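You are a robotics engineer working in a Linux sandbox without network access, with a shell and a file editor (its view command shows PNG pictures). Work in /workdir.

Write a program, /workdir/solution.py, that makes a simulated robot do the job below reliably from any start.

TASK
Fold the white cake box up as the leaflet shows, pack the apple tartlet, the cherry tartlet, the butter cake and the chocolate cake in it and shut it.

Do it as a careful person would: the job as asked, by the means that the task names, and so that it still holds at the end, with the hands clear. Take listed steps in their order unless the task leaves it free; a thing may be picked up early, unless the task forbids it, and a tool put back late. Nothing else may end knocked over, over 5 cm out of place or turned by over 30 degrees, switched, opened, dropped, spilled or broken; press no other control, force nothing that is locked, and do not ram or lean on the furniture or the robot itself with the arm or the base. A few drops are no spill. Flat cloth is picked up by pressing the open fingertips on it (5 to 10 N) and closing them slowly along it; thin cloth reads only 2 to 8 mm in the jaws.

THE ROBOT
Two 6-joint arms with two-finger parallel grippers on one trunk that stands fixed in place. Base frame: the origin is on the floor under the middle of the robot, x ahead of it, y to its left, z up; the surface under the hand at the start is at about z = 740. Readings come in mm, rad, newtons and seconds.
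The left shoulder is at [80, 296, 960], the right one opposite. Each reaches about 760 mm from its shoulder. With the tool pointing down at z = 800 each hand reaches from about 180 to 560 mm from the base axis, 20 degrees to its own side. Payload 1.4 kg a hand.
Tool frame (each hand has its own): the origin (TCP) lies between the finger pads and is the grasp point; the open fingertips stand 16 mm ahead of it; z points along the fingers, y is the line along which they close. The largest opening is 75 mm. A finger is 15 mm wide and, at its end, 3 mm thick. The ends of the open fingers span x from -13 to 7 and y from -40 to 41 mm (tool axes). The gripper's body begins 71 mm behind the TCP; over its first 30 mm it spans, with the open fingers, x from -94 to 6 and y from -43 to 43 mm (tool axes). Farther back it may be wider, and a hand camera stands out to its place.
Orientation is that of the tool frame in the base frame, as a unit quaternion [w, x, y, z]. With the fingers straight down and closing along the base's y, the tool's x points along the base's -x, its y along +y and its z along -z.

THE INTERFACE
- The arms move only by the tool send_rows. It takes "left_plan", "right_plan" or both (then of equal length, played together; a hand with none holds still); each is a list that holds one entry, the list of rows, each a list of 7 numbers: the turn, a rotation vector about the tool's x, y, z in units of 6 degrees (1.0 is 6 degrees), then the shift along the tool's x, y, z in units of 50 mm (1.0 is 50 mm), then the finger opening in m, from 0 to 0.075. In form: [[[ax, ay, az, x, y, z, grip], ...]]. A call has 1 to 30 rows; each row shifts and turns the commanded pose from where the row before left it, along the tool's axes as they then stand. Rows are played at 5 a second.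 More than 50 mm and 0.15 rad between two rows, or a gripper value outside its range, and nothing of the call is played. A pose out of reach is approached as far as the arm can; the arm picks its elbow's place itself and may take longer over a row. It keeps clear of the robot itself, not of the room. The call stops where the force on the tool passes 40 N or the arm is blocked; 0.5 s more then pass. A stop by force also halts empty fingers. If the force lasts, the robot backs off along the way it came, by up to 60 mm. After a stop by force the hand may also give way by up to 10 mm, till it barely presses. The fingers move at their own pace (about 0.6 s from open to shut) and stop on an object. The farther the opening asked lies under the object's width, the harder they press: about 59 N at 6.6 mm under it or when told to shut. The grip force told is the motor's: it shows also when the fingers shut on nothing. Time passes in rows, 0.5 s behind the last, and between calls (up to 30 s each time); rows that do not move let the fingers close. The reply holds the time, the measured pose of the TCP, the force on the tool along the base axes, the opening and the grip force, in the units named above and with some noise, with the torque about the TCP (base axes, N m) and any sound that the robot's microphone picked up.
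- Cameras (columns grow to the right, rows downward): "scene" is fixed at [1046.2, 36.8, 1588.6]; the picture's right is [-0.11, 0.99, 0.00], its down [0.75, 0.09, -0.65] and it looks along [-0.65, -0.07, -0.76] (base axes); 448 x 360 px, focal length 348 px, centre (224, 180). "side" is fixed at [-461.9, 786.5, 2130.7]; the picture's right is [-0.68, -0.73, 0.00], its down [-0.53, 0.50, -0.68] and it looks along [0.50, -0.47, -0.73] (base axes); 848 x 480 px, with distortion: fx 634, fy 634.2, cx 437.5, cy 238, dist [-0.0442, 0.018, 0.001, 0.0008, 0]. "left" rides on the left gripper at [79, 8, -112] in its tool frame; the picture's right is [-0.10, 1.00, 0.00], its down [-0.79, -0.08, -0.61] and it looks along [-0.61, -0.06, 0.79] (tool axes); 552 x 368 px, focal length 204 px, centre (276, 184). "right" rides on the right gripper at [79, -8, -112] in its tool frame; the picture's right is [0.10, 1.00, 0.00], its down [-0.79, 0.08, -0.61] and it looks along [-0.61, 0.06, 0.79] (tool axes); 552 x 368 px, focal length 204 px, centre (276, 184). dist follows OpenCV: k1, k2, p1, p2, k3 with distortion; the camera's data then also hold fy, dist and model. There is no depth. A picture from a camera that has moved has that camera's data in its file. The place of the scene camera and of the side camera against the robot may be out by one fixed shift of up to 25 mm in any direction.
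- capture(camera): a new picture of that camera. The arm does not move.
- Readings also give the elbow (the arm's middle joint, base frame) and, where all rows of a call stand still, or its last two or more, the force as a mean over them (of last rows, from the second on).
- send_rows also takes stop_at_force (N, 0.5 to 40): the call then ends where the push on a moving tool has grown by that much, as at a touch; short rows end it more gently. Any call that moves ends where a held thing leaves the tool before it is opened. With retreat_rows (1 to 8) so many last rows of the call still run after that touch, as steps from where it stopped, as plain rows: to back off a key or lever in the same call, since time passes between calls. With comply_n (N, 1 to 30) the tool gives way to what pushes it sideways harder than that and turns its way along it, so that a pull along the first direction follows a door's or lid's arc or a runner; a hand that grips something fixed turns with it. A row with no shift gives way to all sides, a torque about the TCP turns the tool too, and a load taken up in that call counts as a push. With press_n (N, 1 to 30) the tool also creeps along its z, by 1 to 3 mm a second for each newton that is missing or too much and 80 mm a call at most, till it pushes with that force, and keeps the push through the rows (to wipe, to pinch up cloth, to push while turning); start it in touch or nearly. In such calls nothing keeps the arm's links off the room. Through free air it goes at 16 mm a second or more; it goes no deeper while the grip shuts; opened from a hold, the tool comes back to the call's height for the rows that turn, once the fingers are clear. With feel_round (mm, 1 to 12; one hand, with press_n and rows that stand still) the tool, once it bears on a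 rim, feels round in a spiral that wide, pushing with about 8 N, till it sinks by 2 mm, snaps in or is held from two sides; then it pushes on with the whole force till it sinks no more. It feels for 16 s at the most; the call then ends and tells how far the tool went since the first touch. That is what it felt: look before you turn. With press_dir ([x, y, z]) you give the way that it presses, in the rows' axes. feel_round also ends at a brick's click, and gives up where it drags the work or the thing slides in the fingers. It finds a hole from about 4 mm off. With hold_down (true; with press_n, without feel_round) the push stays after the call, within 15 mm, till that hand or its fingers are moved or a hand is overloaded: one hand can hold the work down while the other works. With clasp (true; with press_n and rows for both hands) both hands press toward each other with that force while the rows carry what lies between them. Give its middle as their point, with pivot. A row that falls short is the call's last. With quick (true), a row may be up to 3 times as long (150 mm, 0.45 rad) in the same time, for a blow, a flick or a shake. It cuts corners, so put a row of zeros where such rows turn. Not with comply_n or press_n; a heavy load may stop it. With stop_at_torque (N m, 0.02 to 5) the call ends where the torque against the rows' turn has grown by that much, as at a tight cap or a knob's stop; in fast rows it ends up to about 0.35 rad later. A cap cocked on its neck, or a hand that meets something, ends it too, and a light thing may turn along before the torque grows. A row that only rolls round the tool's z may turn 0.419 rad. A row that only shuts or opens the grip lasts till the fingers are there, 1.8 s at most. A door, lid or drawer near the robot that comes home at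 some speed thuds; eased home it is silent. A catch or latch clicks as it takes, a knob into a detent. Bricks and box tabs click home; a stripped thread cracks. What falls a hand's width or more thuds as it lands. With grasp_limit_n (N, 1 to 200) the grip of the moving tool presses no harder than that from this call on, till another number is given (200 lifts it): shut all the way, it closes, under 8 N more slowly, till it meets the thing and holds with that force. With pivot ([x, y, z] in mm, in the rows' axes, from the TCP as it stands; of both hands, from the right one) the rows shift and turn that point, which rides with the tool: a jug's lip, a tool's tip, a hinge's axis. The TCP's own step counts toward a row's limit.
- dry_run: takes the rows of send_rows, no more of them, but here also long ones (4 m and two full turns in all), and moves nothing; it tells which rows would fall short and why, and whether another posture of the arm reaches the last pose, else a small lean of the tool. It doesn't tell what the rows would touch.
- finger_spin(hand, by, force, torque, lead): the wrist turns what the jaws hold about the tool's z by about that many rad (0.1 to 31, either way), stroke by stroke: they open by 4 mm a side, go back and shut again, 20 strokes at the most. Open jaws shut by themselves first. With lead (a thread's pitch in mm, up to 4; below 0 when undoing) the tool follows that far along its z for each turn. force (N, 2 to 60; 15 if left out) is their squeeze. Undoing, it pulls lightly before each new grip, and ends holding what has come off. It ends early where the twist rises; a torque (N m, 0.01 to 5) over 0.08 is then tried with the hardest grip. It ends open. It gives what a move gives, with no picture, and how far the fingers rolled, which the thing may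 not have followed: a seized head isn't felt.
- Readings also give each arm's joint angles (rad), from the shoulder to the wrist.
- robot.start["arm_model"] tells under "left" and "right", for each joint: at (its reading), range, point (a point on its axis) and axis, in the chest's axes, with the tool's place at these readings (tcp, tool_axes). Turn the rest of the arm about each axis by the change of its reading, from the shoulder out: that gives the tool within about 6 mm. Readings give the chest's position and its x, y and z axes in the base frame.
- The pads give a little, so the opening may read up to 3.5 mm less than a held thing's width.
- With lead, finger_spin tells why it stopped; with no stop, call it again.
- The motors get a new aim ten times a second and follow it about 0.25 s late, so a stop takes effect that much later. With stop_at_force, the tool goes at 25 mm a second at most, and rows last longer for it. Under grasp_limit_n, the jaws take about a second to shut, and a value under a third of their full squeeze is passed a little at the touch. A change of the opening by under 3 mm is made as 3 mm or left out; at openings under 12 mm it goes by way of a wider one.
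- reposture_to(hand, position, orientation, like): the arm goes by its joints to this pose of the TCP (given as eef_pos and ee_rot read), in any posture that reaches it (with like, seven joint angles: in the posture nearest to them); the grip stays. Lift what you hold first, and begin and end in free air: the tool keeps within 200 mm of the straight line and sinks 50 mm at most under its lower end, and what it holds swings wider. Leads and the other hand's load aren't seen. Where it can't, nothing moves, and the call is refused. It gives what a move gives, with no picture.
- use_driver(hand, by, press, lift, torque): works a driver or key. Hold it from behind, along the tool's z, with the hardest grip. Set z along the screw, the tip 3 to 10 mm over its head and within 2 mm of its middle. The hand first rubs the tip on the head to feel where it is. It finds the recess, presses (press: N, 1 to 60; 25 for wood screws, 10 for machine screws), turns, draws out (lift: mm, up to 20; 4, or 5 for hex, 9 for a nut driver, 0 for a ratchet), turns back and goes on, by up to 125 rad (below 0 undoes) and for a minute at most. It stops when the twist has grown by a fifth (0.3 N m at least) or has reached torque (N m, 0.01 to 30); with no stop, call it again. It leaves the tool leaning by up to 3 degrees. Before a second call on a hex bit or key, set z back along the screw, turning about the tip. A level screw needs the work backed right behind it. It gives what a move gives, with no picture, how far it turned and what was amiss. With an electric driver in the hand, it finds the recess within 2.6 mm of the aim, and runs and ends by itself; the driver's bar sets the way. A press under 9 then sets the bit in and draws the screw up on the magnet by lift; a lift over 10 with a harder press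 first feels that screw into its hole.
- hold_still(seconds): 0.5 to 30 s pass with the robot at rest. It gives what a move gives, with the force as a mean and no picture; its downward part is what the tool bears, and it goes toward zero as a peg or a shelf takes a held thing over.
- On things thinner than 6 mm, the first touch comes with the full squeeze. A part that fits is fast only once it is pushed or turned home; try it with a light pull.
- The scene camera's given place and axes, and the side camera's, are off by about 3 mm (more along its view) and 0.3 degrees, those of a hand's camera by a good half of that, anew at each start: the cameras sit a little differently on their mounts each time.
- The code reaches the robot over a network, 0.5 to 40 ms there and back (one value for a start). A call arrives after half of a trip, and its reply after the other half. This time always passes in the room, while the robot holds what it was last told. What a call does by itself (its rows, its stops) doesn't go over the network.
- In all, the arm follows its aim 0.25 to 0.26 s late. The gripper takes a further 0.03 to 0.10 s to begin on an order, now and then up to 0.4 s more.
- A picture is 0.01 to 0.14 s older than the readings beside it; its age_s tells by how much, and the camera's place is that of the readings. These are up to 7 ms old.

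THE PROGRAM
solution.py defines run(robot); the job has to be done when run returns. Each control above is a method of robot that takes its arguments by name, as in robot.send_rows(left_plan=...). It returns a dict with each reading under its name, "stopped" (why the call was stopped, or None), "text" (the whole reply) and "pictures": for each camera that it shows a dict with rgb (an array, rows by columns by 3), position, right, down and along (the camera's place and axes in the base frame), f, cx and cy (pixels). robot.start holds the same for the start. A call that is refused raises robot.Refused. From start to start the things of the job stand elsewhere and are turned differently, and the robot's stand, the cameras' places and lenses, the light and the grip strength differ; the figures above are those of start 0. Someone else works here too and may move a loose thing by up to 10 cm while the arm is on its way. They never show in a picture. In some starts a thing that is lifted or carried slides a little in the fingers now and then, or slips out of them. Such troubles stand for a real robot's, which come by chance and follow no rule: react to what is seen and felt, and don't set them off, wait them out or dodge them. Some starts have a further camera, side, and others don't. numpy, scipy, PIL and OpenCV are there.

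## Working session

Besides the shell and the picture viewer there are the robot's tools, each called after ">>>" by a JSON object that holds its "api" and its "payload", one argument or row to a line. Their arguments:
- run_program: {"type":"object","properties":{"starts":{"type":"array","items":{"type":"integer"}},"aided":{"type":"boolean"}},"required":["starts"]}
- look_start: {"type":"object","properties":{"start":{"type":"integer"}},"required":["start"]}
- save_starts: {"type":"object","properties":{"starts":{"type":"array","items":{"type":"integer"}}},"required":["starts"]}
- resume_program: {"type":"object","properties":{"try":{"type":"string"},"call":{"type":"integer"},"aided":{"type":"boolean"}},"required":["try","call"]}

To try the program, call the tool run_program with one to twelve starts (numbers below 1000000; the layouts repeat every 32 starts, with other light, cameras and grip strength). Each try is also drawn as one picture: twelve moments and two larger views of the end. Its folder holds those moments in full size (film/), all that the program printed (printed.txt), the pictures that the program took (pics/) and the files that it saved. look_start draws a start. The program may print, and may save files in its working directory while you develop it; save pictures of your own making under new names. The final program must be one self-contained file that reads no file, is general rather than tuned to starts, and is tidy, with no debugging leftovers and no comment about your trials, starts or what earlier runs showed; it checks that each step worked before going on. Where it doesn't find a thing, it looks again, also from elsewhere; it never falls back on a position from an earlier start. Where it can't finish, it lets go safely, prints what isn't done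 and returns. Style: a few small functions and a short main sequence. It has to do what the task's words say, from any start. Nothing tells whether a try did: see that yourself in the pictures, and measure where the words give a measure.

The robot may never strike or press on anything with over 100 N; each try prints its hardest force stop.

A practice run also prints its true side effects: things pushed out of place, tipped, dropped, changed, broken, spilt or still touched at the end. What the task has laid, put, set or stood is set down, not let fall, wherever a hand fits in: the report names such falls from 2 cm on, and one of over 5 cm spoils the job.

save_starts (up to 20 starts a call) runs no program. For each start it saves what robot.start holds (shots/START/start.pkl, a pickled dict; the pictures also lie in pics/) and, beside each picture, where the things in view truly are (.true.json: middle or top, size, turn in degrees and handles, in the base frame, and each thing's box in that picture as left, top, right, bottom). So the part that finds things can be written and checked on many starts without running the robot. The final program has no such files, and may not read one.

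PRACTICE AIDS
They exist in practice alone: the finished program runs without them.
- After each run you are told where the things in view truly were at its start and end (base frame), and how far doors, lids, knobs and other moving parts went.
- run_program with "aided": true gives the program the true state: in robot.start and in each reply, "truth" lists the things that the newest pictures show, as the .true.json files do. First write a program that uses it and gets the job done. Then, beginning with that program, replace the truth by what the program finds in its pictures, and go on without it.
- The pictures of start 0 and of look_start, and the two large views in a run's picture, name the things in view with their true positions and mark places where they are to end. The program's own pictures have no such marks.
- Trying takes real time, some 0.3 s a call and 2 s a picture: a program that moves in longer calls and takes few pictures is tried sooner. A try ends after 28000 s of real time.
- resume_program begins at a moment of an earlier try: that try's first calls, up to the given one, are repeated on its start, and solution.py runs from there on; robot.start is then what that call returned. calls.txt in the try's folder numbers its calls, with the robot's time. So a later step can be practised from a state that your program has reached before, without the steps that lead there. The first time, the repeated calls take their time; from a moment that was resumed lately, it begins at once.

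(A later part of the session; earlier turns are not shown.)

```bash
cd /workdir; cat src/g_plan.py; cat src/dbg.py
```

```text
STRADDLE = 34.0
KEEPS = 0.59  # The part of its greatest bend that a crease keeps.
DOUBLE = 'front', 'top', 'inner', 'right front ear', 'left front ear'


def facing(normal, along, lean, flip):
    """A tool orientation that closes along normal and points along the other direction, leaned round normal."""
    y = flip * unit(normal)
    z = turn(unit(normal), lean) @ unit(along - y * (y @ along))
    return np.c_[np.cross(y, z), y, z]


def first(ranking):
    return ranking[0][1] if ranking else None


def steer(rig, arm, rows, **options):
    """Play rows of a pose and a push, both in the box's frame, and perhaps an opening."""
    poses, pushes, *widths = zip(*rows)
    rig.move(arm, [rig.box @ T for T in poses], *widths, push=np.array(pushes) @ rig.box[:3, :3].T, **options)


def pressing(rig, spots, force, option):
    """Ways for the other hand's shut fingers to hold the box down on the table at one of the spots, well away from what the option raises."""
    arm, blocks = rig.other(option[0]), np.unique(np.vstack([station[2][0] for station in option[2][::2]]), axis=0)
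    wide, now = blocks.copy(), rig.scene()
    wide[np.abs(wide[:, 2, 2]) < 0.97, :, 4] += 7
    scene, places = (blocks, wide), apply(rig.box, np.c_[spots, np.full(len(spots), 3)])
    turns = [(lean, arm.leaning(places.mean(0), lean, yaw, way)) for lean, step in ((0, 45), (20, 45), (35, 45), (44, 15))
             for way in (0, -35, 35, -75, 75)[:1 + lean] for yaw in range(-90, 91, step)]
    leans, poses = map(np.array, zip(*((lean, tool_at(place + 5 * abs(R[2, 0]) * Z, R)) for place in places for lean, R in turns)))
    for lean, T, able in zip(leans, poses, np.minimum(force, arm.strength(arm.joints(poses), -Z))):
        if able > 0.75 * force and rig.inland(apply(T, TIP)) > 8:
            yield arm, np.interp(lean, (0, 35, 44), (0, 1.75, 6)) + force - able, [(pose(45 * Z) @ T, 0, now), (pose(6 * Z) @ T, 0, scene, -able * Z)], inv(rig.box) @ T, able


def best_pair(rig, options, holds, least, misfit=lambda option, hold: 0):
    """The best option for one hand that leaves room for one of the holds of the other, and that hold."""
    best, top, known, swept = None, -np.inf, {}, {}
    for score, option in rig.ranked(options, least=least)[:16]:
        arm, own = option[0], rig.swept(option)
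        if arm not in known:
            known[arm] = rig.ranked((hold for hold in holds(option) if hold[0] is not arm), least=least)
        for other, hold in known[arm]:
            bound, cost = min(score, other - option[1]) - misfit(option, hold), option[1] + hold[1] + misfit(option, hold)
            if bound > top + 1:
                if id(hold) not in swept:
                    swept[id(hold)] = rig.swept(hold)
                balls, sent = swept[id(hold)]
                margin = apart(balls, own[0]) - 15
                if margin >= least and min(bound, margin - cost) > top and apart(sent, own[1]) > 18:
                    best, top = (option, hold), min(bound, margin - cost)
    return best


def let_go(rig):
    """Lift the hand that holds the box down."""
    arm, rig.holder = rig.holder, None
    if arm:
        rig.go(arm, arm.true(arm.aim))
        rig.go(arm, pose(45 * Z) @ arm.true(arm.aim))


def held_down(rig, what, ways, spots, force, wishes, states=(), crease=NO_PUSH):
    """Pick one of the ways to do a step, and let the other hand hold the box down at one of the spots.
    A push square to a crease would turn the box unless the hold is in line with it."""
    holds = functools.partial(pressing, rig, spots, force)
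    misfit = lambda *pair: abs(np.subtract(*(apply(way[2][-1][0], TIP) for way in pair)) @ rig.box[:3, :3] @ crease) / 6
    option, (holder, _, _, G, force) = arrange(rig, what, lambda least: best_pair(rig, ways(), holds, least, misfit), wishes, states)
    rig.make_room(option[0])
    rig.travel(holder, pose(45 * Z) @ rig.box @ G, 0)
    rig.look(holder)
    rig.holder = holder
    steer(rig, holder, [(pose(up * Z) @ G, NO_PUSH) for up in (35, 25, 16, 9, 4, 1, 0)] + [(G, -part * force * Z) for part in (0.1, 0.25, 0.45, 0.6, 0.7)])
    # The rest of the push is welcome, but the robot may not allow it.
    if not rig.play({holder: [(holder.aim, 0, -part * force * Z) for part in (0.85, 1)]}) and rig.reply['stopped']:
        raise Trouble('the hold gave way')
    return option


def pinching(rig, panel, spots, leans, states, now=None, width=STRADDLE):
    """Ways to pinch a panel and follow it through the states. Shutting the fingers twists it to the first of them."""
    now, words = now or rig.angles, panel.split()
    ahead, parts = abs(states[0].get(panel, 0) - now.get(panel, 0)), DOUBLE if panel == 'front' else [panel]
    mirror = [SIGN.get(words[0], 1), -1 if 'front' in words else 1, 1]
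    picks = [states[k] for k in np.unique(np.linspace(0, len(states) - 1, 6).astype(int))]
    frames = [(panel_poses(rig.box, state)[panel], rig.scene(parts, **state)) for state in picks]
    now, scene = panel_poses(rig.box, now)[panel], rig.scene(parts, **now)
    square_on, width = np.cross(PANELS[panel][2], Z), width + 0.5 * ahead
    for spot, lean, flip in itertools.product(spots, leans, (1, -1)):
        spot = np.r_[spot, 0][:3] * mirror
        G = tool_at(spot, facing(Z, square_on, lean, flip))
        T = tool_at(apply(now, spot), (frames[0][0] @ G)[:3, :3])
        stations = [(backed(T, by), width, scene) for by in (45, 0)] + [(P @ G, 3, scene) for P, scene in frames]
        for arm in rig.arms:
            yield arm, ahead / 8, stations, panel, G, states


def pinch(rig, grasp, look=True):
    """Come up to a panel, look where it is, and shut the fingers on it."""
    arm, _, stations, panel, G, states = grasp
    rig.travel(arm, *stations[0][:2])
    if look:
        rig.look(arm)
    spot = apply(panel_poses(rig.box, rig.angles)[panel] @ G, TIP)
    twisted = {**rig.angles, panel: max(rig.angles.get(panel, 0), states[0].get(panel, 0))}
    end = panel_poses(rig.box, twisted)[panel] @ G
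    T = tool_at(spot, end[:3, :3])
    shut = line(T, end, 6)
    rig.move(arm, line(arm.true(arm.aim), backed(T, 35)) + line(backed(T, 35), T, 8))
    rig.move(arm, shut + shut[-1:] * 3, np.r_[np.linspace(arm.grip, 14, len(shut)), 0, 0, 0]); peek(rig, 'pinched', arm)
    if arm.width < 1:
        raise Trouble(f'missed the {panel}')
    rig.angles, arm.bite = twisted, inv(panel_poses(rig.box, twisted)[panel]) @ arm.true()


def follow(rig, grasp, *stops, push=NO_PUSH, helper=None):
    """Take the pinched panel through the stops. A push given as a number is square to the lid."""
    states = sweep(rig.angles, *stops)
    frames = [panel_poses(rig.box, state) for state in states]
    push = np.array([push * F['lid'][:3, 2] for F in frames]) if np.isscalar(push) else push
    rig.together({way[0]: ([F[way[3]] @ way[4] for F in frames], None, force) for way, force in ((grasp, push), (helper, -0.5 * push - 2 * Z)) if way})
    rig.angles = states[-1]


def carried(rig, grasp):
    """Update the box's place and pitch from where the hand that pinches it has got to."""
    arm, _, _, panel, _, _ = grasp
    poses = panel_poses(rig.box, rig.angles)
    floor = arm.true() @ inv(arm.bite) @ inv(poses[panel]) @ poses['floor']
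    yaw = np.degrees(np.arctan2(floor[1, 0], floor[0, 0]))
    rig.place = np.r_[(apply(floor, -74 * Y) + turn(Z, yaw) @ (74 * Y))[:2], rig.place[2] + wrap(yaw - rig.place[2])]
    pitched = {'pitch': np.degrees(np.arcsin(floor[2, 1]))} if rig.angles.get('pitch') else {}
    rig.angles = {name: a for name, a in rig.angles.items() if name not in MOVES} | pitched


def release(rig, arm, width=STRADDLE, **options):
    T = arm.true(arm.aim)
    rig.move(arm, [T] * 2 + line(T, backed(T, 45)), width, **options)


PLACES = np.array(list(itertools.product(range(280, 561, 20), range(-200, 201, 25), range(-180, 180, 10))), float)


def stretched(places):
    """Places (x, y, yaw) as points that lie as far apart as the box has to move between them."""
    x, y, yaw = np.transpose(places)
    return np.c_[x, y, 130 * np.cos(np.radians(yaw)), 130 * np.sin(np.radians(yaw))]


def contour(state):
    """Points along the rims of all panels, as balls in the box's frame."""
    points = np.vstack([apply(T, RIMS[name][0][::3]) for name, T in panel_poses(np.eye(4), state).items()])
    return np.c_[points, np.zeros(len(points))]


def free(rig, places, least):
    """At which places the blank lies well on the table and clear of the things round it. Near its own place it may be as close to them as now."""
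    balls, things, places = contour(rig.angles), [*STAND, *rig.tall, *rig.low], np.r_[[rig.place], places]
    gaps = np.array([min(room(moved(on_table(*place), balls), things), rig.inland(place) - 45) for place in places])
    return (gaps > np.minimum(least, gaps[0] - 2 + 0.1 * cdist(stretched(places), stretched(places[:1]))[:, 0]))[1:]


def handles(rig):
    return [side for side in SIDES if rig.angles.get(side, 0) > 60]


def way_to(rig, wishes, good):
    """A chain of free places back to the box's own from one that is good, if there is one near those wished for or their mirror images."""
    places = PLACES if handles(rig) else np.unique(PLACES * (1, 1, 0), axis=0) + (0, 0, rig.place[2])
    places = np.r_[[rig.place], places[free(rig, places, 12)]]
    points, wishes = stretched(places), stretched(wishes + [(x, -y, -180 - yaw) for x, y, yaw in wishes])
    far, before = dijkstra(KDTree(points).sparse_distance_matrix(KDTree(points), 42), indices=0, return_predecessors=True)
    order = np.argsort(0.15 * far + cdist(points, wishes, 'seuclidean', V=(1, 3, 1, 1)).min(1))
    try:
        for k in [k for k in order if 0 < far[k] < np.inf][:400]:
            rig.place = places[k]
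            if good():
                return places[list(itertools.takewhile(bool, itertools.accumulate(before, lambda k, _: before[k], initial=k)))]
    finally:
        rig.place = places[0]
    return []


def shifted(rig, place):
    dx, dy = (inv(rig.box) @ on_table(*place))[:2, 3]
    return {'dx': dx, 'dy': dy, 'spin': wrap(place[2] - rig.place[2])}


def dragging(rig, states):
    """Ways to take a side along through the states and to let it go."""
    for side in handles(rig):
        for arm, cost, stations, *rest in pinching(rig, side, [(116, y) for y in (-35, 0, 35)], range(-40, 41, 10), states):
            yield arm, cost, stations + [(backed(stations[-1][0], 35), *stations[-1][1:])], *rest


def drag(rig, grasp, goal):
    pinch(rig, grasp)
    follow(rig, grasp, shifted(rig, goal))
    carried(rig, grasp)
    release(rig, grasp[0])
    rig.look(grasp[0], (4, 2)); peek(rig, 'moved', grasp[0])


def sliding(rig, states):
    """Ways for the open fingertips to lie on the middle of the flat blank while it goes through the states."""
    ends, scene = [apply(panel_poses(rig.box, state)['floor'], [0, 40, SKIN]) for state in (states[0], states[-1])], rig.scene(PANELS)
    for arm, lean, yaw in itertools.product(rig.arms, (0, 10, 20, 30, 40), (0, -30, 30)):
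        R = arm.leaning(ends[0], lean, yaw, yaw)
        yield arm, lean / 10, [(tool_at(end + (up + 5 * abs(R[2, 0])) * Z, R), 70, scene) for end in ends for up in (45, 0)]


def slide(rig, option, goal):
    arm, _, ((above, *_), (start, *_), (away, *_), (end, *_)) = option
    rig.travel(arm, above, 70)
    rig.look(arm)
    rig.go(arm, start, step=7)
    rig.move(arm, [start] * 4, push=np.outer((3, 6, 10, 14), -Z))
    rig.go(arm, end, push=5 * unit((end - start)[:3, 3]) - 14 * Z, step=5); peek(rig, 'slid', arm)
    rig.go(arm, end)
    rig.go(arm, away)
    rig.place = goal
    sight(rig, arm, (), [])


def shift(rig, chain):
    """Move the box straight to the first place of the chain that it can be brought to. Returns the places before that."""
    ways, move = (dragging, drag) if handles(rig) else (sliding, slide)
    for n, goal in enumerate(chain):
        states = sweep(rig.angles, shifted(rig, goal))
        between = np.linspace(rig.place, np.r_[goal[:2], rig.place[2] + states[-1]['spin']], len(states))
        if (n + 1 == len(chain) or free(rig, between, 6).all()) and (way := first(rig.ranked(ways(rig, states)))):
            log('plan move', rig.place.round(), goal)
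            rig.make_room(rig.other(way[0]))
            move(rig, way, goal)
            return chain[:n]
    raise Trouble('no way to move the box')


def arrange(rig, what, plan, wishes, states=()):
    """The plan for a step, after moving the box if there is none where it is now, or no room for the states that it goes through.
    A plan is asked for with the least margin that it must have."""
    swept = np.vstack([NO_LOAD] + [contour({**rig.angles, **state}) for state in states[::3]])
    roomy = lambda least: room(moved(rig.box, swept[swept[:, 2] > 20]), [*STAND, *rig.tall]) > 10 + 2 * least
    for now, there in ((0, 2), (-2, 4), (-3, 0), (-4, -2), (-6, -2)):
        if found := roomy(now) and plan(now):
            log('plan', what, *[(o[0].name, round(o[1], 1)) for o in ([found] if isinstance(found[0], Arm) else found) if len(o) > 3])
            return found
        chain = way_to(rig, wishes, lambda: roomy(there) and plan(there))
        while len(chain):
            chain = shift(rig, chain)
    raise Trouble(f'no way to {what}')
import pickle
np.set_printoptions(precision=1, suppress=True, linewidth=190)
def log(*a):
    print(*[round(float(v), 1) if isinstance(v, (float, np.floating)) else v for v in a], file=open('log.txt', 'a'))
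NAMES = {'front wall': 'front', 'wall top': 'top', 'inner wall': 'inner', 'back wall': 'back', 'lid flap': 'flap', 'right lid wing': 'right wing', 'left lid wing': 'left wing'}
def true_angles(tr):
    return {NAMES.get(t['name'][15:], t['name'][15:]): t['now'] for t in tr or [] if 'now' in t}
def true_box(tr):
    for t in tr or []:
        if t['name'] == 'white cake box': return np.array([*t['centre'], t['yaw'], t['tilt']])
def short(k): return ''.join(w[0] for w in k.split()) + ('' if ' ' in k else k[1:3])
def brief(a):
    return ' '.join(short(k) + f'={v:.1f}' for k, v in sorted(a.items()) if abs(v) > 1.6)
def record(rig, view, C, S, free, fit):
    n = rig.robot.calls
    pickle.dump(dict(pic=view.pic, C=C, S=S, free=free, angles=dict(rig.angles), truth=rig.truth, place=rig.place.copy(), pose=view.pose), open(f'look{n:03d}.pkl', 'wb'))
    ta = true_angles(rig.truth)
    log(f'  look{n}', *getattr(view, 'stats', ()), *((fit[0], ' '.join(f"{short(k)}:{fit[2][k]:.0f}~{fit[3][k]:.0f}/{ta.get(k, 0):.0f}" for k in free if free[k] > 2.4 or abs(fit[2][k] - ta.get(k, fit[2][k])) > 4), 'BELIED' * int(view.belies(nudge(C, fit[0]), fit[2]))) if fit else ['none']))
def truth_now(rig, cam):
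    rig.truth = rig.robot.capture(camera=cam).get('truth')
def peek(rig, tag, arm, cam=None):
    truth_now(rig, cam or arm.name); B = inv(rig.box)
    a, c = apply(B @ arm.true(), TIP), apply(B @ arm.true(arm.aim), TIP)
    log(f' {rig.robot.calls}', tag, 'off', a - c, np.degrees(rotvec((B @ arm.true())[:3, :3] @ (B @ arm.true(arm.aim))[:3, :3].T)), 'F', B[:3, :3] @ arm.force, 'w', arm.width, rig.reply[arm.name + '_grip_force'], 'oF', B[:3, :3] @ rig.other(arm).force,
        '|', true_box(rig.truth), brief(true_angles(rig.truth)), *rig.robot.heard); rig.robot.heard.clear()
def save(rig, name):
    d = {k: v for k, v in rig.__dict__.items() if k not in ('robot', 'reply', 'view', 'last', 'eyes')}
    d['arms'] = [a.__dict__ for a in rig.arms]; d['holder'] = rig.holder and rig.holder.name
    d['calls'] = rig.robot.calls
    pickle.dump(d, open(name + '.pkl', 'wb'))
    log('SAVED', name, 'at call', rig.robot.calls)
class Count:
    def __init__(self, robot, n=0):
        self.r, self.calls, self.start, self.Refused = robot, n, robot.start, robot.Refused
        self.heard = []
    def __getattr__(self, k):
        def f(**kw):
            self.calls += 1
            r = getattr(self.r, k)(**kw)
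            self.heard += [f'{key}={v}' for key, v in r.items() if not key.startswith(('left', 'right', 'chest')) and key not in ('t', 'text', 'pictures', 'truth', 'stops so far', 'stopped') and v and not key.startswith('stopped')]
            return r
        return f
def load(robot, f):
    d = pickle.load(open('/workdir/runs/' + f + '.pkl', 'rb'))
    rig = Rig.__new__(Rig)
    rig.__dict__.update(d)
    rig.robot = robot and Count(robot, d['calls'])
    rig.arms = []
    for a in d['arms']:
        arm = Arm.__new__(Arm); arm.load = NO_LOAD; arm.__dict__.update(a); rig.arms.append(arm)
    rig.holder = {a.name: a for a in rig.arms}.get(d['holder'])
    rig.__dict__.setdefault('tall', []); rig.__dict__.setdefault('low', list(d.get('things', {}).values())); rig.__dict__.setdefault('table', None)
    for k, v in dict(doubt={}, tries=0, lost=False).items(): rig.__dict__.setdefault(k, v)
    start = pickle.load(open('/workdir/shots/0/start.pkl', 'rb')); rig.eyes = {}
    for arm in rig.arms:
        arm.__dict__.setdefault('beyond', arm.aim); rig.eyes[arm] = rig.view(Arm(start, arm.name), start)
    rig.reply = robot and robot.start; rig.__dict__.setdefault('force', 0)
    return rig
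def true_things(rig, start):
    import json, glob
    th = {t['name']: t for f in glob.glob(f'/workdir/shots/{start % 32}/pics/*.true.json') for t in json.load(open(f))['things']}
    rig.place = np.array([*th['white cake box']['centre'][:2], th['white cake box']['yaw']])
    for pair in (('apple tartlet', 'cherry tartlet'), ('butter cake', 'chocolate cake')):
        a, b = (np.array(th[n]['centre'][:2]) for n in pair)
        rig.low.append(block(on_table(*(a + b) / 2, np.degrees(np.arctan2(*(b - a)[::-1]))), (-88, -48, 0), (88, 48, 28)))
def cheat(rig, cam='scene'):
    truth_now(rig, cam); a = true_angles(rig.truth); rig.angles.update(a); log('  cheat', true_box(rig.truth), brief(a))

def begin(robot):
    """A rig placed by the true positions of the layout that the start's truth matches."""
    import json, glob
    rig = Rig(Count(robot))
    tb = true_box(robot.start['truth'])
    def dist(n):
        for f in glob.glob(f'/workdir/shots/{n}/pics/*.true.json'):
            b = true_box(json.load(open(f))['things'])
            if b is not None: return np.abs(b - tb).sum()
    rig.layout = min(range(32), key=dist)
    true_things(rig, rig.layout)
    return rig
def why(rig, option, others=()):
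    arm, out = option[0], {}
    for i, (T, width, scene, *_) in enumerate(option[2]):
        q = arm.joints(T); fingers, hand, links, hull = arm.balls(q, width, T); body = np.r_[hand, links]; things = [*STAND, *rig.tall, *rig.low]
        sl = np.degrees(np.r_[np.minimum(q - arm.range[:, 0], arm.range[:, 1] - q), q[2] - 0.45])
        parts = {f'J{sl.argmin() + 1}': 2.5 * sl.min(), 'body-things': room(body, [TOP, *things]) - 5, 'body-box': room(body, scene[0]) - 5, 'fing-things': room(fingers, things) - 3, 'fing-box': 4 * room(fingers, scene[1]),
                 'fing-table': 4 * (min(fingers[:, 2] - fingers[:, 3]) - TABLE + 7), 'self': apart(body[:len(HAND)], body[len(HAND) + 4:]) + 10, 'stand': room(hull, STAND) - 10}
        if len(others): parts.update({'other': apart(hull, others) - 15})
        for k, v in parts.items():
            if v < out.get(k, (20,))[0]: out[k] = round(v), i
    return out
def whynot(rig, options, others=(), n=6):
    rows = [(o, why(rig, o, others)) for o in options]
    rows.sort(key=lambda r: -min([v[0] for v in r[1].values()], default=20))
    for o, w in rows[:n]: print(o[0].name, round(o[1], 1), w)
    return [r[0] for r in rows]
def note_views(rig, views):
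    pickle.dump(dict(views=[(v.pic, v.pose) for v in views], place=rig.place, angles=rig.angles), open(f'views{rig.robot.calls:03d}.pkl', 'wb'))
    log('survey', rig.place, true_box(rig.truth), 'low', len(rig.low), 'tall', len(rig.tall))
def true_cakes(rig):
    B = inv(on_table(*true_box(rig.truth)[[0, 1, 3]])) if true_box(rig.truth) is not None else np.eye(4)
    return [(t['name'][:4], apply(B, t['centre']).round(), t.get('tilt')) for t in rig.truth or [] if t['name'].endswith(('tartlet', 'cake'))]
def note_cake(rig, view, top):
    pickle.dump(dict(pic=view.pic, pose=view.pose, truth=rig.truth, top=top), open(f'cake{rig.robot.calls:03d}.pkl', 'wb'))

def harmless(f):
    def g(*a, **k):
        try: return f(*a, **k)
        except Exception as e: log('DEBUG ERROR', f.__name__, repr(e))
    return g
record, peek, save, note_views, true_cakes, note_cake = map(harmless, (record, peek, save, note_views, true_cakes, note_cake))
```

```bash
cd /workdir; cat src/d_vis.py; cat tools/R tools/V tools/r.sh tools/b2.sh; ls tools
```

```text
def rim(outline, step=4.0):
    """Points along an outline, and its direction at each."""
    corners = np.c_[outline, np.zeros(len(outline))]
    sides = [(a, b, int(np.linalg.norm(b - a) / step)) for a, b in zip(corners, np.roll(corners, -1, 0))]
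    return np.array([(a + (b - a) * (k + 0.5) / n, unit(b - a)) for a, b, n in sides for k in range(n)]).swapaxes(0, 1)


RIMS = {name: rim(panel[3]) for name, panel in PANELS.items()}
RIMS['floor'] = np.hstack([RIMS['floor'], *map(rim, SLOTS)])
CAKE_HEIGHT, CELL = 18.0, 4.0
GRID = np.stack(np.meshgrid(np.arange(0, 1100, CELL), np.arange(-760, 760, CELL), [TABLE]), -1)[:, :, 0]


def blueness(rgb):
    return np.log((rgb[..., 2] + 8) / (rgb[..., 0] + 8))


def sample(image, uv, border=cv2.BORDER_REPLICATE):
    return cv2.remap(image, *np.moveaxis(uv, -1, 0).astype(np.float32), cv2.INTER_LINEAR, borderMode=border)


def grown(mask, by):
    """The mask grown by so many pixels, or shrunk if that is below 0."""
    disc = cv2.getStructuringElement(cv2.MORPH_ELLIPSE, (2 * abs(by) + 1,) * 2)
    return (cv2.dilate if by > 0 else cv2.erode)(mask.astype(np.uint8), disc) > 0


def draw(shape, panels):
    """A mask of polygons, each given as rings in pixels."""
    mask = np.zeros(shape, np.uint8)
    for rings in panels:
        cv2.fillPoly(mask, [np.int32(8 * np.clip(ring, -2e4, 2e4)) for ring in rings], 1, shift=3)
    return mask


def faces(box, state):
    """Both faces and the middle of every panel, as rings of corners."""
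    return [[apply(T, np.c_[ring, np.full(len(ring), z)]) for ring in [PANELS[name][3]] + SLOTS * (name == 'floor')]
            for name, T in panel_poses(box, state).items() for z in (-SKIN, 0, SKIN)]


class View:
    """A picture with its camera's pose, sorted by colour into the blue table, the white card, and warm-coloured things."""

    def __init__(self, pic):
        self.pose = pose(pic['position'], square([pic['right'], pic['down'], pic['along']]).T)
        self.focus, self.centre = pic['f'], np.array([pic['cx'], pic['cy']]) - 0.5
        self.rgb = cv2.GaussianBlur(pic['rgb'].astype(np.float32), (0, 0), 0.7)
        self.shape, blue = self.rgb.shape[:2], blueness(self.rgb)
        table = np.median(np.r_[0.4, blue[(blue > 0.2) & (self.rgb[..., 2] > 70)]])
        white = np.median(np.r_[0, blue[(np.abs(blue) < 0.22) & (self.rgb.min(2) > 120)]])
        self.table, self.warm = (blue > 0.55 * table + 0.45 * white) & (self.rgb[..., 2] > 60), (blue < table - 0.66) & (self.rgb[..., 0] > 70)
        card = (blue < 0.37 * table + 0.63 * white) & (blue > table - 0.75) & (self.rgb.min(2) > 75)
        self.evidence = 1.0 * grown(card, -2) - grown(self.table, -2)

    def pixels(self, points, camera=None):
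        """Where points lie in the picture, for the camera's own pose or another."""
        d = apply(inv(self.pose if camera is None else camera), points)
        return self.focus * d[..., :2] / np.maximum(d[..., 2:], 5.0) + self.centre

    def at(self, layer, points=GRID):
        """A layer of the picture as seen at points in the room; 0 outside the picture."""
        return sample(layer.astype(np.float32), np.clip(self.pixels(points), -9, 9e3), cv2.BORDER_CONSTANT)

    def silhouette(self, box, state, camera=None):
        return draw(self.shape, [[self.pixels(ring, camera) for ring in rings] for rings in faces(box, state)])

    def belies(self, camera, state):
        """Whether the bare table runs on unbroken across the box's outline, for a camera at that pose in the box's frame."""
        poses, bare = panel_poses(inv(camera), state), 0
        for name, P, out in self.outline(camera, state):
            across = self.pixels(apply(poses[name], P), np.eye(4))[:, None] + out[:, None] * np.arange(-7, 6)[:, None]
            even = np.ptp(np.log(sample(self.rgb, across) + 8), axis=1).max(1) < 0.2
            bare += np.sum(even & (sample(np.float32(self.table), across).min(1) > 0.5))
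        return bare > 9

    def telling(self, box, state, loose, camera):
        """How well a picture from that pose would show the loose panels move."""
        shapes = ([self.silhouette(box, {**state, name: state.get(name, 0) + by}, camera) for by in (-4, 4)] for name in loose)
        return np.mean([np.sqrt(np.sum(a != b)) for a, b in shapes])

    def search(self, place, state, within):
        """The places within a distance of this one where the box's shape fits the picture best, the best first."""
        evidence, eye, found = self.at(self.evidence), self.pose[:3, 3], []
        cast = lambda P: (eye + (P - eye) * (eye[2] - TABLE) / np.maximum(eye[2] - P[:, 2:], 20))[:, :2]
        for yaw in range(-180, 180, 4):
            shape = draw((201, 201), [[(cast(ring) - place[:2]) / CELL + 100 for ring in rings] for rings in faces(on_table(*place[:2], yaw), state)[1::3]]) > 0
            inner, outer = shape & ~grown(shape, -6), grown(shape, 4) & ~shape
            fit = cv2.filter2D(evidence, -1, sum(k * part / (1 + part.sum()) for k, part in ((1, shape), (1, inner), (-2, outer))), borderType=cv2.BORDER_CONSTANT)
            fit -= 9 * (np.linalg.norm(GRID[..., :2] - place[:2], axis=-1) > within)
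            found.append((fit.max(), *GRID.reshape(-1, 3)[fit.argmax(), :2], yaw))
        peaks = [f for k, f in enumerate(found) if f[0] >= max(found[(k + d) % len(found)][0] for d in range(-5, 6))]
        yield from (np.array(f[1:]) for f in sorted(peaks, reverse=True)[:2])

    def cakes(self, around):
        """The warm-coloured cylinders of a cake's size whose tops are near a point and at its height: how sure they are, how much green they have, and their places."""
        steps = np.arange(-100, 101) * 1.5
        grid, near = around + np.stack(np.meshgrid(steps, steps, [0]), -1)[:, :, 0], steps[80:121] + 1j * steps[80:121, None]
        ring, disc = np.exp(2j * np.angle(near) - (np.abs(near) - 24.5) ** 2 / 4), np.abs(near) < 21
        over = lambda layer, kernel: cv2.filter2D(np.float32(layer), -1, kernel, borderType=cv2.BORDER_CONSTANT)

        def edged(depth, arc):
            light = np.log(self.at(self.rgb, grid - depth * Z) + 12)
            slope = (cv2.Sobel(light, -1, 1, 0) + 1j * cv2.Sobel(light, -1, 0, 1)) ** 2
            edge = slope.sum(2) / (np.abs(slope).sum(2) + 0.3)
            return sum(over(part(edge), part(arc) / np.abs(arc).sum()) for part in (np.real, np.imag))

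        foot = ring * (np.real(near * complex(*(self.pose[:2, 3] - around[:2])).conjugate()) >= 0)
        fit, rgb = 0.68 * edged(0, ring) + 0.32 * edged(CAKE_HEIGHT, foot), self.at(self.rgb, grid)
        warm, green = (over(layer, disc / disc.sum()) for layer in (rgb[..., 0] > 1.2 * rgb[..., 2], rgb[..., 1]))
        peaks = (fit > 0.36) & (warm > 0.6) & (fit == cv2.dilate(fit, np.ones((25, 25))))
        return list(zip(fit[peaks], green[peaks], grid[peaks]))

    def outline(self, camera, state):
        """The points of the panels' rims that lie on the box's silhouette: panel, places in it, outward directions in the picture."""
        mask, found = 255 * self.silhouette(np.eye(4), state, camera), []
        for (name, T), face in itertools.product(panel_poses(np.eye(4), state).items(), (SKIN * Z, -SKIN * Z)):
            (P, along), C = RIMS[name], inv(T) @ camera
            uv, ahead, inward, behind = (self.pixels(P + face + d, C) for d in (0, along, np.cross(Z, along), -2 * face))
            out = (ahead - uv)[:, ::-1] * (1, -1) / (np.linalg.norm(ahead - uv, axis=1)[:, None] + 1e-9)
            out *= np.sign(np.sum(out * (uv - inward), 1))[:, None]
            ok = (apply(inv(C), P)[:, 2] > 30) & np.all((uv > 4) & (uv + 5 < self.shape[::-1]), 1) & (np.sum(out * (uv - behind), 1) >= 0)
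            ok &= sample(mask, (uv + 2.2 * out)[None])[0] < 60
            if ok.any():
                found.append((name, P[ok] + face, out[ok]))
        return found

    def edges(self, uv, out, reach):
        """How far out from each point the best step from card to table lies, and whether there is one."""
        steps = np.arange(-reach - 3, reach + 3.01, 0.5)
        rgb = sample(self.rgb, uv[:, None] + out[:, None] * steps[:, None])
        inner, outer, slope = rgb[:, :-12], rgb[:, 12:], rgb[:, 5:-7, 0] - rgb[:, 7:-5, 0]
        ok = (blueness(outer) - blueness(inner) > 0.15) & (inner[..., 0] > np.maximum(1.15 * outer[..., 0], 60))
        ok &= (outer[..., 2] > 0.25 * inner[..., 2]) & (inner[..., 2] > 0.75 * inner[..., 0])
        score = ok * slope * (1 - 0.5 * (steps[6:-6] / reach) ** 2)
        i, k = np.arange(len(uv)), np.clip(score.argmax(1), 1, score.shape[1] - 2)
        a, b, c = (slope[i, k + d] for d in (-1, 0, 1))
        return steps[6 + k] + np.clip(0.25 * (a - c) / np.minimum(a - 2 * b + c, -1e-3), -0.5, 0.5), score[i, k] > 6

    def fit(self, camera, cover, state, free, reaches):
        """Lay the model's outline on the picture's. Given are the camera's pose in the box's frame with its covariance, and
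        the spreads of the angles to be measured. Returns the camera's nudge, its covariance, the new state and spreads, or None."""
        prior = np.diag(np.r_[np.zeros(6), 1 / np.square(list(free.values()))])
        prior[:6, :6] = np.linalg.inv(cover)
        guess = lambda x: (nudge(camera, x), {**state, **{name: state.get(name, 0) + by for name, by in zip(free, x[6:])}})

        def where(x):
            C, angles = guess(x)
            poses = panel_poses(inv(C), angles)
            return self.pixels(np.vstack([apply(poses[name], P) for name, P, _ in points]), np.eye(4))

        x = np.zeros(len(prior))
        for reach in reaches:
            points = self.outline(*guess(x))
            if not points:
                return None
            out, uv, dx = np.vstack([p[2] for p in points]), where(x), 0 * x
            off, seen = self.edges(uv, out, reach)
            J = np.stack([np.sum((where(x + 0.05 * e) - uv) * out, 1) / 0.05 for e in np.eye(len(x))], 1)
            for k in range(8):
                weight = 0.5 * seen / (1 + ((off - J @ dx) / max(0.6, reach / (2 + k))) ** 2)
                H = (J.T * weight) @ J + prior
                dx = np.linalg.solve(H, (J.T * weight) @ off - prior @ x)
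            x = x + dx
        good = np.sum(seen & (np.abs(off - J @ dx) < 1.2))
        self.stats = good, seen.sum(), len(seen)
        if good >= max(30, 0.7 * seen.sum(), 0.15 * len(seen)):
            cover = np.linalg.inv(H)
            return x[:6], cover[:6, :6], guess(x)[1], dict(zip(free, np.sqrt(np.diag(cover)[6:]).clip(1.2)))


def likeliest(views, box, state, loose):
    """The state with the loose panels at the angles that explain the pictures best, and how well. Panels that hang together are varied together."""
    worth = lambda s: sum(view.evidence[view.silhouette(box, s) > 0].sum() - 3 * sum(abs(s.get(n, 0) - state.get(n, 0)) for n in loose) for view in views)
    best = state
    for names, step in [(pair, 10) for pair in zip(loose, loose[1:])] + [([name], 3) for name in loose]:
        best = max([best] + [{**best, **dict(zip(names, angles))} for angles in itertools.product(*(range(-40 * ('ear' in name), 111, step) for name in names))], key=worth)
    return best, worth(best)
#!/usr/bin/env python3
"""R NNN: one line or so per start of a run."""
import sys, glob, re, os
n = sys.argv[1] if sys.argv[1:] else sorted(os.listdir('/workdir/runs'))[-1][:3]
for d in sorted(glob.glob(f'/workdir/runs/{n}_*'), key=lambda d: int(d.split('start')[1])):
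    L = open(d + '/log.txt').read().splitlines() if os.path.exists(d + '/log.txt') else []
    out, step = [], ''
    for l in L:
        if l.startswith('STEP'): step = ' '.join(l.split()[1:-1])
        if l.startswith('SAVED'): num = l.split()[1]
        if l.startswith('TROUBLE'): out.append(f'[{num if step else ""} {step}: {l[8:]}]')
        if 'DEBUG ERROR' in l: out.append(l[:80])
    pr = open(d + '/printed.txt').read().strip().splitlines() if os.path.exists(d + '/printed.txt') else []
    print(d.split('start')[1], 'steps', sum(l.startswith('STEP') for l in L), 'moves', sum(l.startswith('plan move') for l in L), 'stops', sum(l.startswith('STOP') and 'left the tool' not in l for l in L), 'short', sum(l.startswith('SHORT') for l in L), ' '.join(out)[:600], '|', (pr[0] + ' .. ' + pr[-1] if pr else '')[:150])
#!/bin/bash
# V run_start from to [width]: log lines between two SAVED marks
awk -v a="SAVED $2" -v b="SAVED $3" 'index($0,a){p=1} index($0,b){p=0} p' /workdir/runs/$1/log.txt | /workdir/tools/F ${4:-200}
#!/bin/bash
# r.sh "{'059_start885/538': 16, '059_start1059/085': (1, 4)}"
cd /workdir; echo "RESUMES = $1" > /tmp/res.py; tools/b2.sh /tmp/res.py dev/r.py
#!/bin/bash
cd /workdir; cat src/[a-k]_*.py src/dbg.py "$@" > solution.py; python3 -c "import solution"
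F
L
R
S
V
X
an1.py
an2.py
an3.py
an4.py
an5.py
an6.py
b.sh
b2.sh
beam.py
bel.py
beleval.py
cakes.py
cakeviews.py
chartall.py
chartv.py
ck.py
ckeval.py
col.py
colstats.py
dry.py
ed.py
feed.py
fitcol.py
fitcol2.py
fitcol3.py
fitcol4.py
fitcol5.py
fitcol6.py
geom.py
grips.py
hull.py
lever.py
likeval.py
lk.py
lows.py
m.py
map1.py
map2.py
map3.py
maps.py
mapx.py
ortho.py
pair.py
plan1.py
prys.py
r.sh
reach.py
rolls.py
summ.py
t1.py
t2.py
t3.py
t4.py
t5.py
top.py
util.py
why.py
x.sh
```

```bash
cd /workdir; tools/R 066; cat tools/F; grep -n "STEP\|TROUBLE\|survey" runs/066_start1257/log.txt | head -60
```

```text
1153 steps 19 moves 4 stops 0 short 0 [119 tuck right front ear: only 61.9] [159 tuck right back ear: only 61.9] | 
1190 steps 23 moves 5 stops 0 short 0 [063 bend right side: only 3.1] [088 pry right side: the box is not as expected] [292 pry right wing: only -0.2] [322 pry right wing: only -0.1] [345 pry right wing: only -0.1] [369 pry right wing: only -1.3] [393 pry right wing: only -0.0] | 
1224 steps 19 moves 7 stops 0 short 1 [256 close_front tabs: an arm was stopped] [486 pack cakes: only 3] | 
1257 steps 18 moves 8 stops 0 short 0 [065 bend right side: only 64.1] [096 bend right side: only 12.4] [236 tip_forward front: only 4.0] | 
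1290 steps 22 moves 6 stops 0 short 0 [115 tuck right front ear: only 61.9] [482 pack cakes: an arm was stopped] [539 pack cakes: an arm was stopped] [577 pack cakes: an arm was stopped] [655 pack cakes: only 3] | 
1323 steps 30 moves 6 stops 2 short 0 [091 bend left side: only 72.9] [119 bend left side: only 13.2] [142 bend left side: only 39.7] [233 tuck left front ear: only 62.0] [273 tuck left back ear: only 61.9] [402 pry right wing: only 4.6] [515 bend left wing: only 58.7] [741 shut lid: the flap does not go in] [924 shut lid: the lid is not to be seen] [1044 shut lid: no way to shut the lid] [1058 shut lid: no way to shut the lid] [1072 shut lid: no way to shut the lid] [1087 shut lid: no way to shut the lid] [1101 shut lid: no way to shut the lid] | Not done: shut lid .. Not done: shut lid
1356 steps 19 moves 4 stops 0 short 0 [118 tuck right front ear: only 61.9] [157 tuck right back ear: only 61.9] | 
1389 steps 18 moves 5 stops 0 short 0 [026 pry right side: only 2.2] | 
1411 steps 12 moves 0 stops 0 short 0 [024 pry right side: only 0.1] [132 tuck right front ear: missed the right front ear] [163 tuck right front ear: missed the right front ear] [191 tuck right front ear: missed the right front ear] [220 tuck right front ear: missed the right front ear] [250 tuck right front ear: missed the right front ear] [279 tuck right front ear: missed the right front ear] [308 tuck right front ear: missed the right front ear] | Not done: tuck right front ear .. Not done: shut lid
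1447 steps 18 moves 7 stops 0 short 0 [189 tuck left back ear: only 61.9] | 
1493 steps 17 moves 6 stops 0 short 0  | 
1522 steps 17 moves 6 stops 0 short 0  | 
#!/bin/bash
sed -E 's/ oF \[[^]]*\]//; s/ +/ /g; s/\[ /[/g; s/\. / /g; s/np.float64//g' | grep -v -E "^SAVED|^RESYNC" | cut -c1-${1:-200}
9:survey [411.2 -23.5 -45.9] [408. -30. 741. -46.   0.] low 2 tall 4
10:STEP pry right side 62.1
21:STEP pry left side 114.4
32:STEP bend right side 159.5
51:TROUBLE only 64.1
52:STEP bend right side 234.3
67:TROUBLE only 12.4
68:STEP bend right side 292.7
84:STEP bend left side 354.0
102:STEP tuck right front ear 437.7
116:STEP tuck right back ear 503.4
131:STEP tip_forward front 575.0
146:TROUBLE only 4.0
147:STEP tip_forward front 649.3
159:STEP close_front tabs 712.2
189:survey [391.7 -21.4 -40.3] [396. -27. 744. -40.   1.] low 2 tall 4
195:STEP pry right wing 875.1
212:STEP pry left wing 943.7
224:STEP bend right wing 986.4
240:STEP bend left wing 1052.5
261:STEP fold_flap flap 1123.9
281:survey [390.2  -2.  -39.1] [392.  -6. 743. -39.   1.] low 4 tall 4
282:STEP pack cakes 1240.1
336:STEP shut lid 1440.0
377:survey [454.    6.1  -2.2] [458.   0. 743.  -2.   1.] low 3 tall 4
```

```bash
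cd /workdir; sed -n 32,131p runs/066_start1257/log.txt | tools/F 230
```

```text
STEP bend right side 159.5
plan bend the right side ('right', 3.8) ('left', (7.0))
 look70 124 126 188 [0.7 2.2 2 -0.1 -0 -0.3] rs:22~2/27 
 look76 168 200 270 [-1.1 -0.4 -1.1 -0.1 -0.1 -0.1] 
 felt 0.1
 79 edge off [-13.3 -1.3 3.2] [-0.4 2.9 -0.4] F [2.9 -0.5 -0.2] w 44.8 1.2 | [405 -30 741 -47 0.] ls=9.5 rs=32.1
 at 56.0 force 4.3 lag -0.7
 at 88.0 force 4.3 lag 0.3
 at 112.0 force 4.5 lag 1.1
 at 132.0 force 5.1 lag 1.9
 at 132.0 force 6.3 lag 1.6
 at 132.0 force 7.2 lag 1.2
 at 156.0 force 6.4 lag -1.0
 87 bent 5.8 off [28 1.7 -17.2] [0.8 -6.3 -0.4] F [6.9 2.5 0.9] w 44.8 2.9 | [404 -22 741 -43 0.] ls=9.5 rs=69.6
 92 set off [3.1 -2.3 -5.8] [-0.5 -0.6 0 ] F [-0.2 0.6 -1 ] w 44.5 0.0 | [403 -22 742 -43 0.] ls=9.5 rs=40.2
 inspect left 32.6
 look96 100 122 160 [-3.6 2 7.6 -0.2 -3.7 1.5] rs:64~2/40 rfe:-8~1/-0 rbe:-4~1/0 
TROUBLE only 64.1
STEP bend right side 234.3
plan bend the right side ('right', 3.8) ('left', (6.9))
 look98 108 124 190 [-0.5 -0.3 -0.6 0.1 0 -0.2] rs:64~1/40 rfe:-8~1/-0 rbe:-4~1/0 
 look103 129 131 266 [0.1 0.1 0 -0 -0.2 -0 ] rs:64~1/40 rfe:-8~1/-0 rbe:-4~1/0 
 felt 2.5
 106 edge off [-6.6 -2.1 -2.6] [-0.8 1.1 -0.1] F [1.5 1.5 0.1] w 44.5 0.0 | [403 -22 741 -43 0.] ls=9.5 rs=14.0
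 at 88.0 force 4.3 lag -3.1
 at 112.0 force 4.3 lag -6.1
 at 132.0 force 3.8 lag -6.3
 at 156.0 force 6.4 lag -6.5
 111 bent 3.8 off [-16.7 -17.3 -14.5] [-4 2.1 1 ] F [0.8 -0 2 ] w 44.5 0.1 | [403 -22 741 -43 0.] ls=9.5 rs=14.0
 116 set off [-0.4 -1.1 -5.6] [-0.6 0.5 0.4] F [0.3 -1.4 -0.5] w 44.5 0.0 | [403 -22 742 -43 0.] ls=9.5 rs=14.0
 inspect left 33.1
 look120 124 127 128 [-0.7 -0.4 0.6 0 -0.1 0.1] rs:12~1/14 rfe:0~1/0 rbe:2~1/0 
TROUBLE only 12.4
STEP bend right side 292.7
plan bend the right side ('right', 3.8) ('left', (6.8))
 look122 122 124 184 [-1 -0.5 -0.3 0 0 -0.3] 
 look127 179 193 267 [1.6 0.2 0.9 0 0 -0 ] 
 felt 0.2
 130 edge off [-9.4 0.2 3.5] [-0.4 1.7 -0.1] F [3.1 1.3 0.4] w 44.8 0.8 | [403 -22 741 -43 0.] ls=9.5 rs=25.5
 at 56.0 force 4.3 lag -1.0
 at 88.0 force 4.3 lag 0.4
 at 112.0 force 4.6 lag 1.3
 at 132.0 force 5.4 lag 0.1
 at 156.0 force 6.4 lag 1.5
 136 bent 7.3 off [12.9 1.5 -0.2] [0.7 -2.3 -0.5] F [6.1 1.2 10 ] w 44.5 0.0 | [403 -19 741 -42 0.] ls=9.5 rbe=-5.9 rfe=-5.9 rs=137.6
 141 set off [1.1 -1 -4.7] [-0.6 -0.2 0 ] F [0.1 -0.4 -0.4] w 44.5 0.0 | [403 -19 742 -42 0.] ls=9.5 rs=81.5
 inspect left 32.9
 look145 109 122 132 [-1.7 1.2 3 -0.1 -1.5 0.6] rs:87~1/82 rfe:-2~1/-1 rbe:-2~1/-1 
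STEP bend left side 354.0
plan bend the left side ('left', 4.8) ('right', (1.0))
 look149 245 283 377 [0.1 -0.1 0.9 0 -0.2 0.1] rs:87~1/82 
 look153 71 79 283 [0.8 1.7 1.9 -0.2 0.4 -0.2] rs:87~1/82 
 felt -0.6
 156 edge off [1.3 3.3 3.5] [0.4 -0.5 0.4] F [-4.6 -0.6 0.7] w 45.6 1.4 | [403 -19 741 -42 0.] ls=11.9 rs=81.4
 at 56.0 force 4.3 lag -0.4
 at 88.0 force 4.3 lag -0.8
 at 112.0 force 4.3 lag -0.7
 at 132.0 force 3.9 lag -0.6
 at 156.0 force 6.4 lag 3.0
 162 bent 8.2 off [-2 4.8 5.9] [0.8 0.4 0.8] F [-6.4 0.4 13.9] w 45.2 0.1 | [404 -19 741 -43 0.] lbe=-20.5 lfe=-20.5 ls=144.4 rs=81.4
 167 set off [-3.5 0.5 -0.4] [-0.2 0.3 -0.3] F [-0 0.6 -1.2] w 45.2 0.0 | [404 -19 742 -43 0.] lbe=-13.2 lfe=-13.2 ls=86.4 rs=81.4
 inspect left 30.8
 look170 197 202 315 [-4.4 -2.4 -1 -0.1 1 -1 ] rs:87~1/81 ls:20~8/86 lfe:86~8/-13 lbe:92~8/-13 
 inspect right 26.2
 look175 83 93 270 [3.5 -2.7 -1.8 0.1 -0.2 0.1] rs:87~1/81 ls:85~1/86 lfe:86~8/-13 lbe:110~8/-13 
STEP tuck right front ear 437.7
plan move [407 -13 -43.] [400 0 -70.]
 look177 120 135 334 [2.1 1.3 -2.3 0 -0.3 0.2] rs:87~1/81 lfe:86~8/-13 lbe:116~3/0 
 180 pinched off [0.2 0.1 -0.4] [0.1 0.3 -0.2] F [-0.4 -1.6 0.9] w 1.9 57.8 | [406 -20 742 -43 0.] lfe=-13.1 ls=86.3 rs=87.5
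 look183 129 158 265 [6.1 -0.5 -0.4 -0.2 -0.6 0 ] rs:87~1/82 lfe:86~8/-13 lbe:116~3/0 
 184 moved off [-0.3 -0.1 0 ] [0.5 0.5 -0.3] F [0.3 2.4 -1 ] w 33.8 0.0 | [397 -5 742 -70 0.] lfe=-13.1 ls=86.1 rs=81.5
plan fold the right front ear ('right', (6.2)) ('left', (1.0))
 look188 134 134 189 [1.1 3.8 3.2 0 0.5 -0.5] rs:88~1/82 lfe:86~8/0 lbe:116~3/-13 
 look192 128 151 230 [1.4 -1.3 -2.2 0 -0.1 -0.3] rs:88~1/82 lfe:86~8/0 lbe:116~3/-13 
 195 pinched off [-1.4 0.2 -1.6] [0.4 0.3 -0.3] F [1.6 -1.3 0.3] w 1.9 58.3 | [398 -8 743 -69 1.] lbe=-13.2 lfe=-13.1 rfe=49.6 rs=86.1
 197 bent off [-3.4 2.7 -3.9] [0.8 1.2 1.1] F [0.6 -1.7 0.6] w 2.3 58.4 | [395 -5 744 -71 2.] bac=-9.4 fro=2.3 lbe=-13.2 lid=7.2 rfe=154.1 rs=85.1
 203 folded off [0.3 -1.2 -1.6] [-0 0.4 -0.3] F [-0.1 1.1 0.1] w 33.8 0.1 | [395 -6 742 -71 0.] lbe=-13.2 lfe=-13.1 rfe=91.0 rs=81.7
 look204 108 132 326 [-3.4 -1.9 1.2 0.2 0.5 -0.6] rs:87~2/82 lfe:91~1/-13 lbe:116~3/-13 
STEP tuck right back ear 503.4
plan move [395 -4 -71.] [400 0 -100.]
 look208 134 149 276 [1.2 -0.3 -1.1 0.1 -0.2 0.1] lfe:91~1/-13 lbe:116~3/0 
 211 pinched off [-0.6 -1.9 -1.8] [0 0.3 0.1] F [-0.8 -1.5 0.2] w 1.9 57.9 | [395 -6 742 -70 0.] lfe=-13.0 ls=86.0 rfe=90.9 rs=87.4
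 look214 165 185 313 [6.3 -2.3 -1.4 -0.1 -1.1 0.5] rs:87~1/82 lfe:91~1/-13 lbe:116~3/0 
 215 moved off [3.1 -2.9 -4.5] [-0.6 -0.1 -0.2] F [0.3 0 -1.9] w 33.8 0.1 | [403 -3 742 -100 0.] lfe=-13.0 ls=85.9 rfe=90.9 rs=81.8
plan fold the right back ear ('right', (3.8)) ('left', (1.0))
 look218 149 168 231 [-6.8 -0.1 0.9 0.2 0.4 -0.8] lfe:91~1/-13 lbe:116~3/-13 
 look224 91 105 220 [-1.2 -3.4 -2.9 0.1 -0.1 0.1] lfe:91~1/-12 lbe:116~3/0 
 227 pinched off [-1.6 3.3 -0.4] [-0.1 0.8 -0.3] F [-0.6 2 1.1] w 1.9 58.3 | [405 -3 742 -99 0.] lfe=-11.8 rbe=7.9 rfe=90.9 rs=84.8
 229 bent off [-0.1 3.9 1.6] [0.4 0.3 0.1] F [-1.3 4.5 1.5] w 2.3 57.9 | [404 -4 743 -100 0.] lfe=-12.2 ls=66.9 rbe=151.7 rfe=90.9 rs=86.1
 235 folded off [1.9 2.6 -3.4] [0.1 -0.3 -0.2] F [-0.9 0.7 -0.5] w 33.8 0.1 | [404 -5 742 -100 0.] lfe=-12.3 rbe=89.4 rfe=90.9 rs=81.9
 look236 231 263 357 [4 2 2.7 0 0.3 -0.6] rs:87~2/82 lfe:91~1/-12 lbe:116~3/0 
STEP tip_forward front 575.0
```

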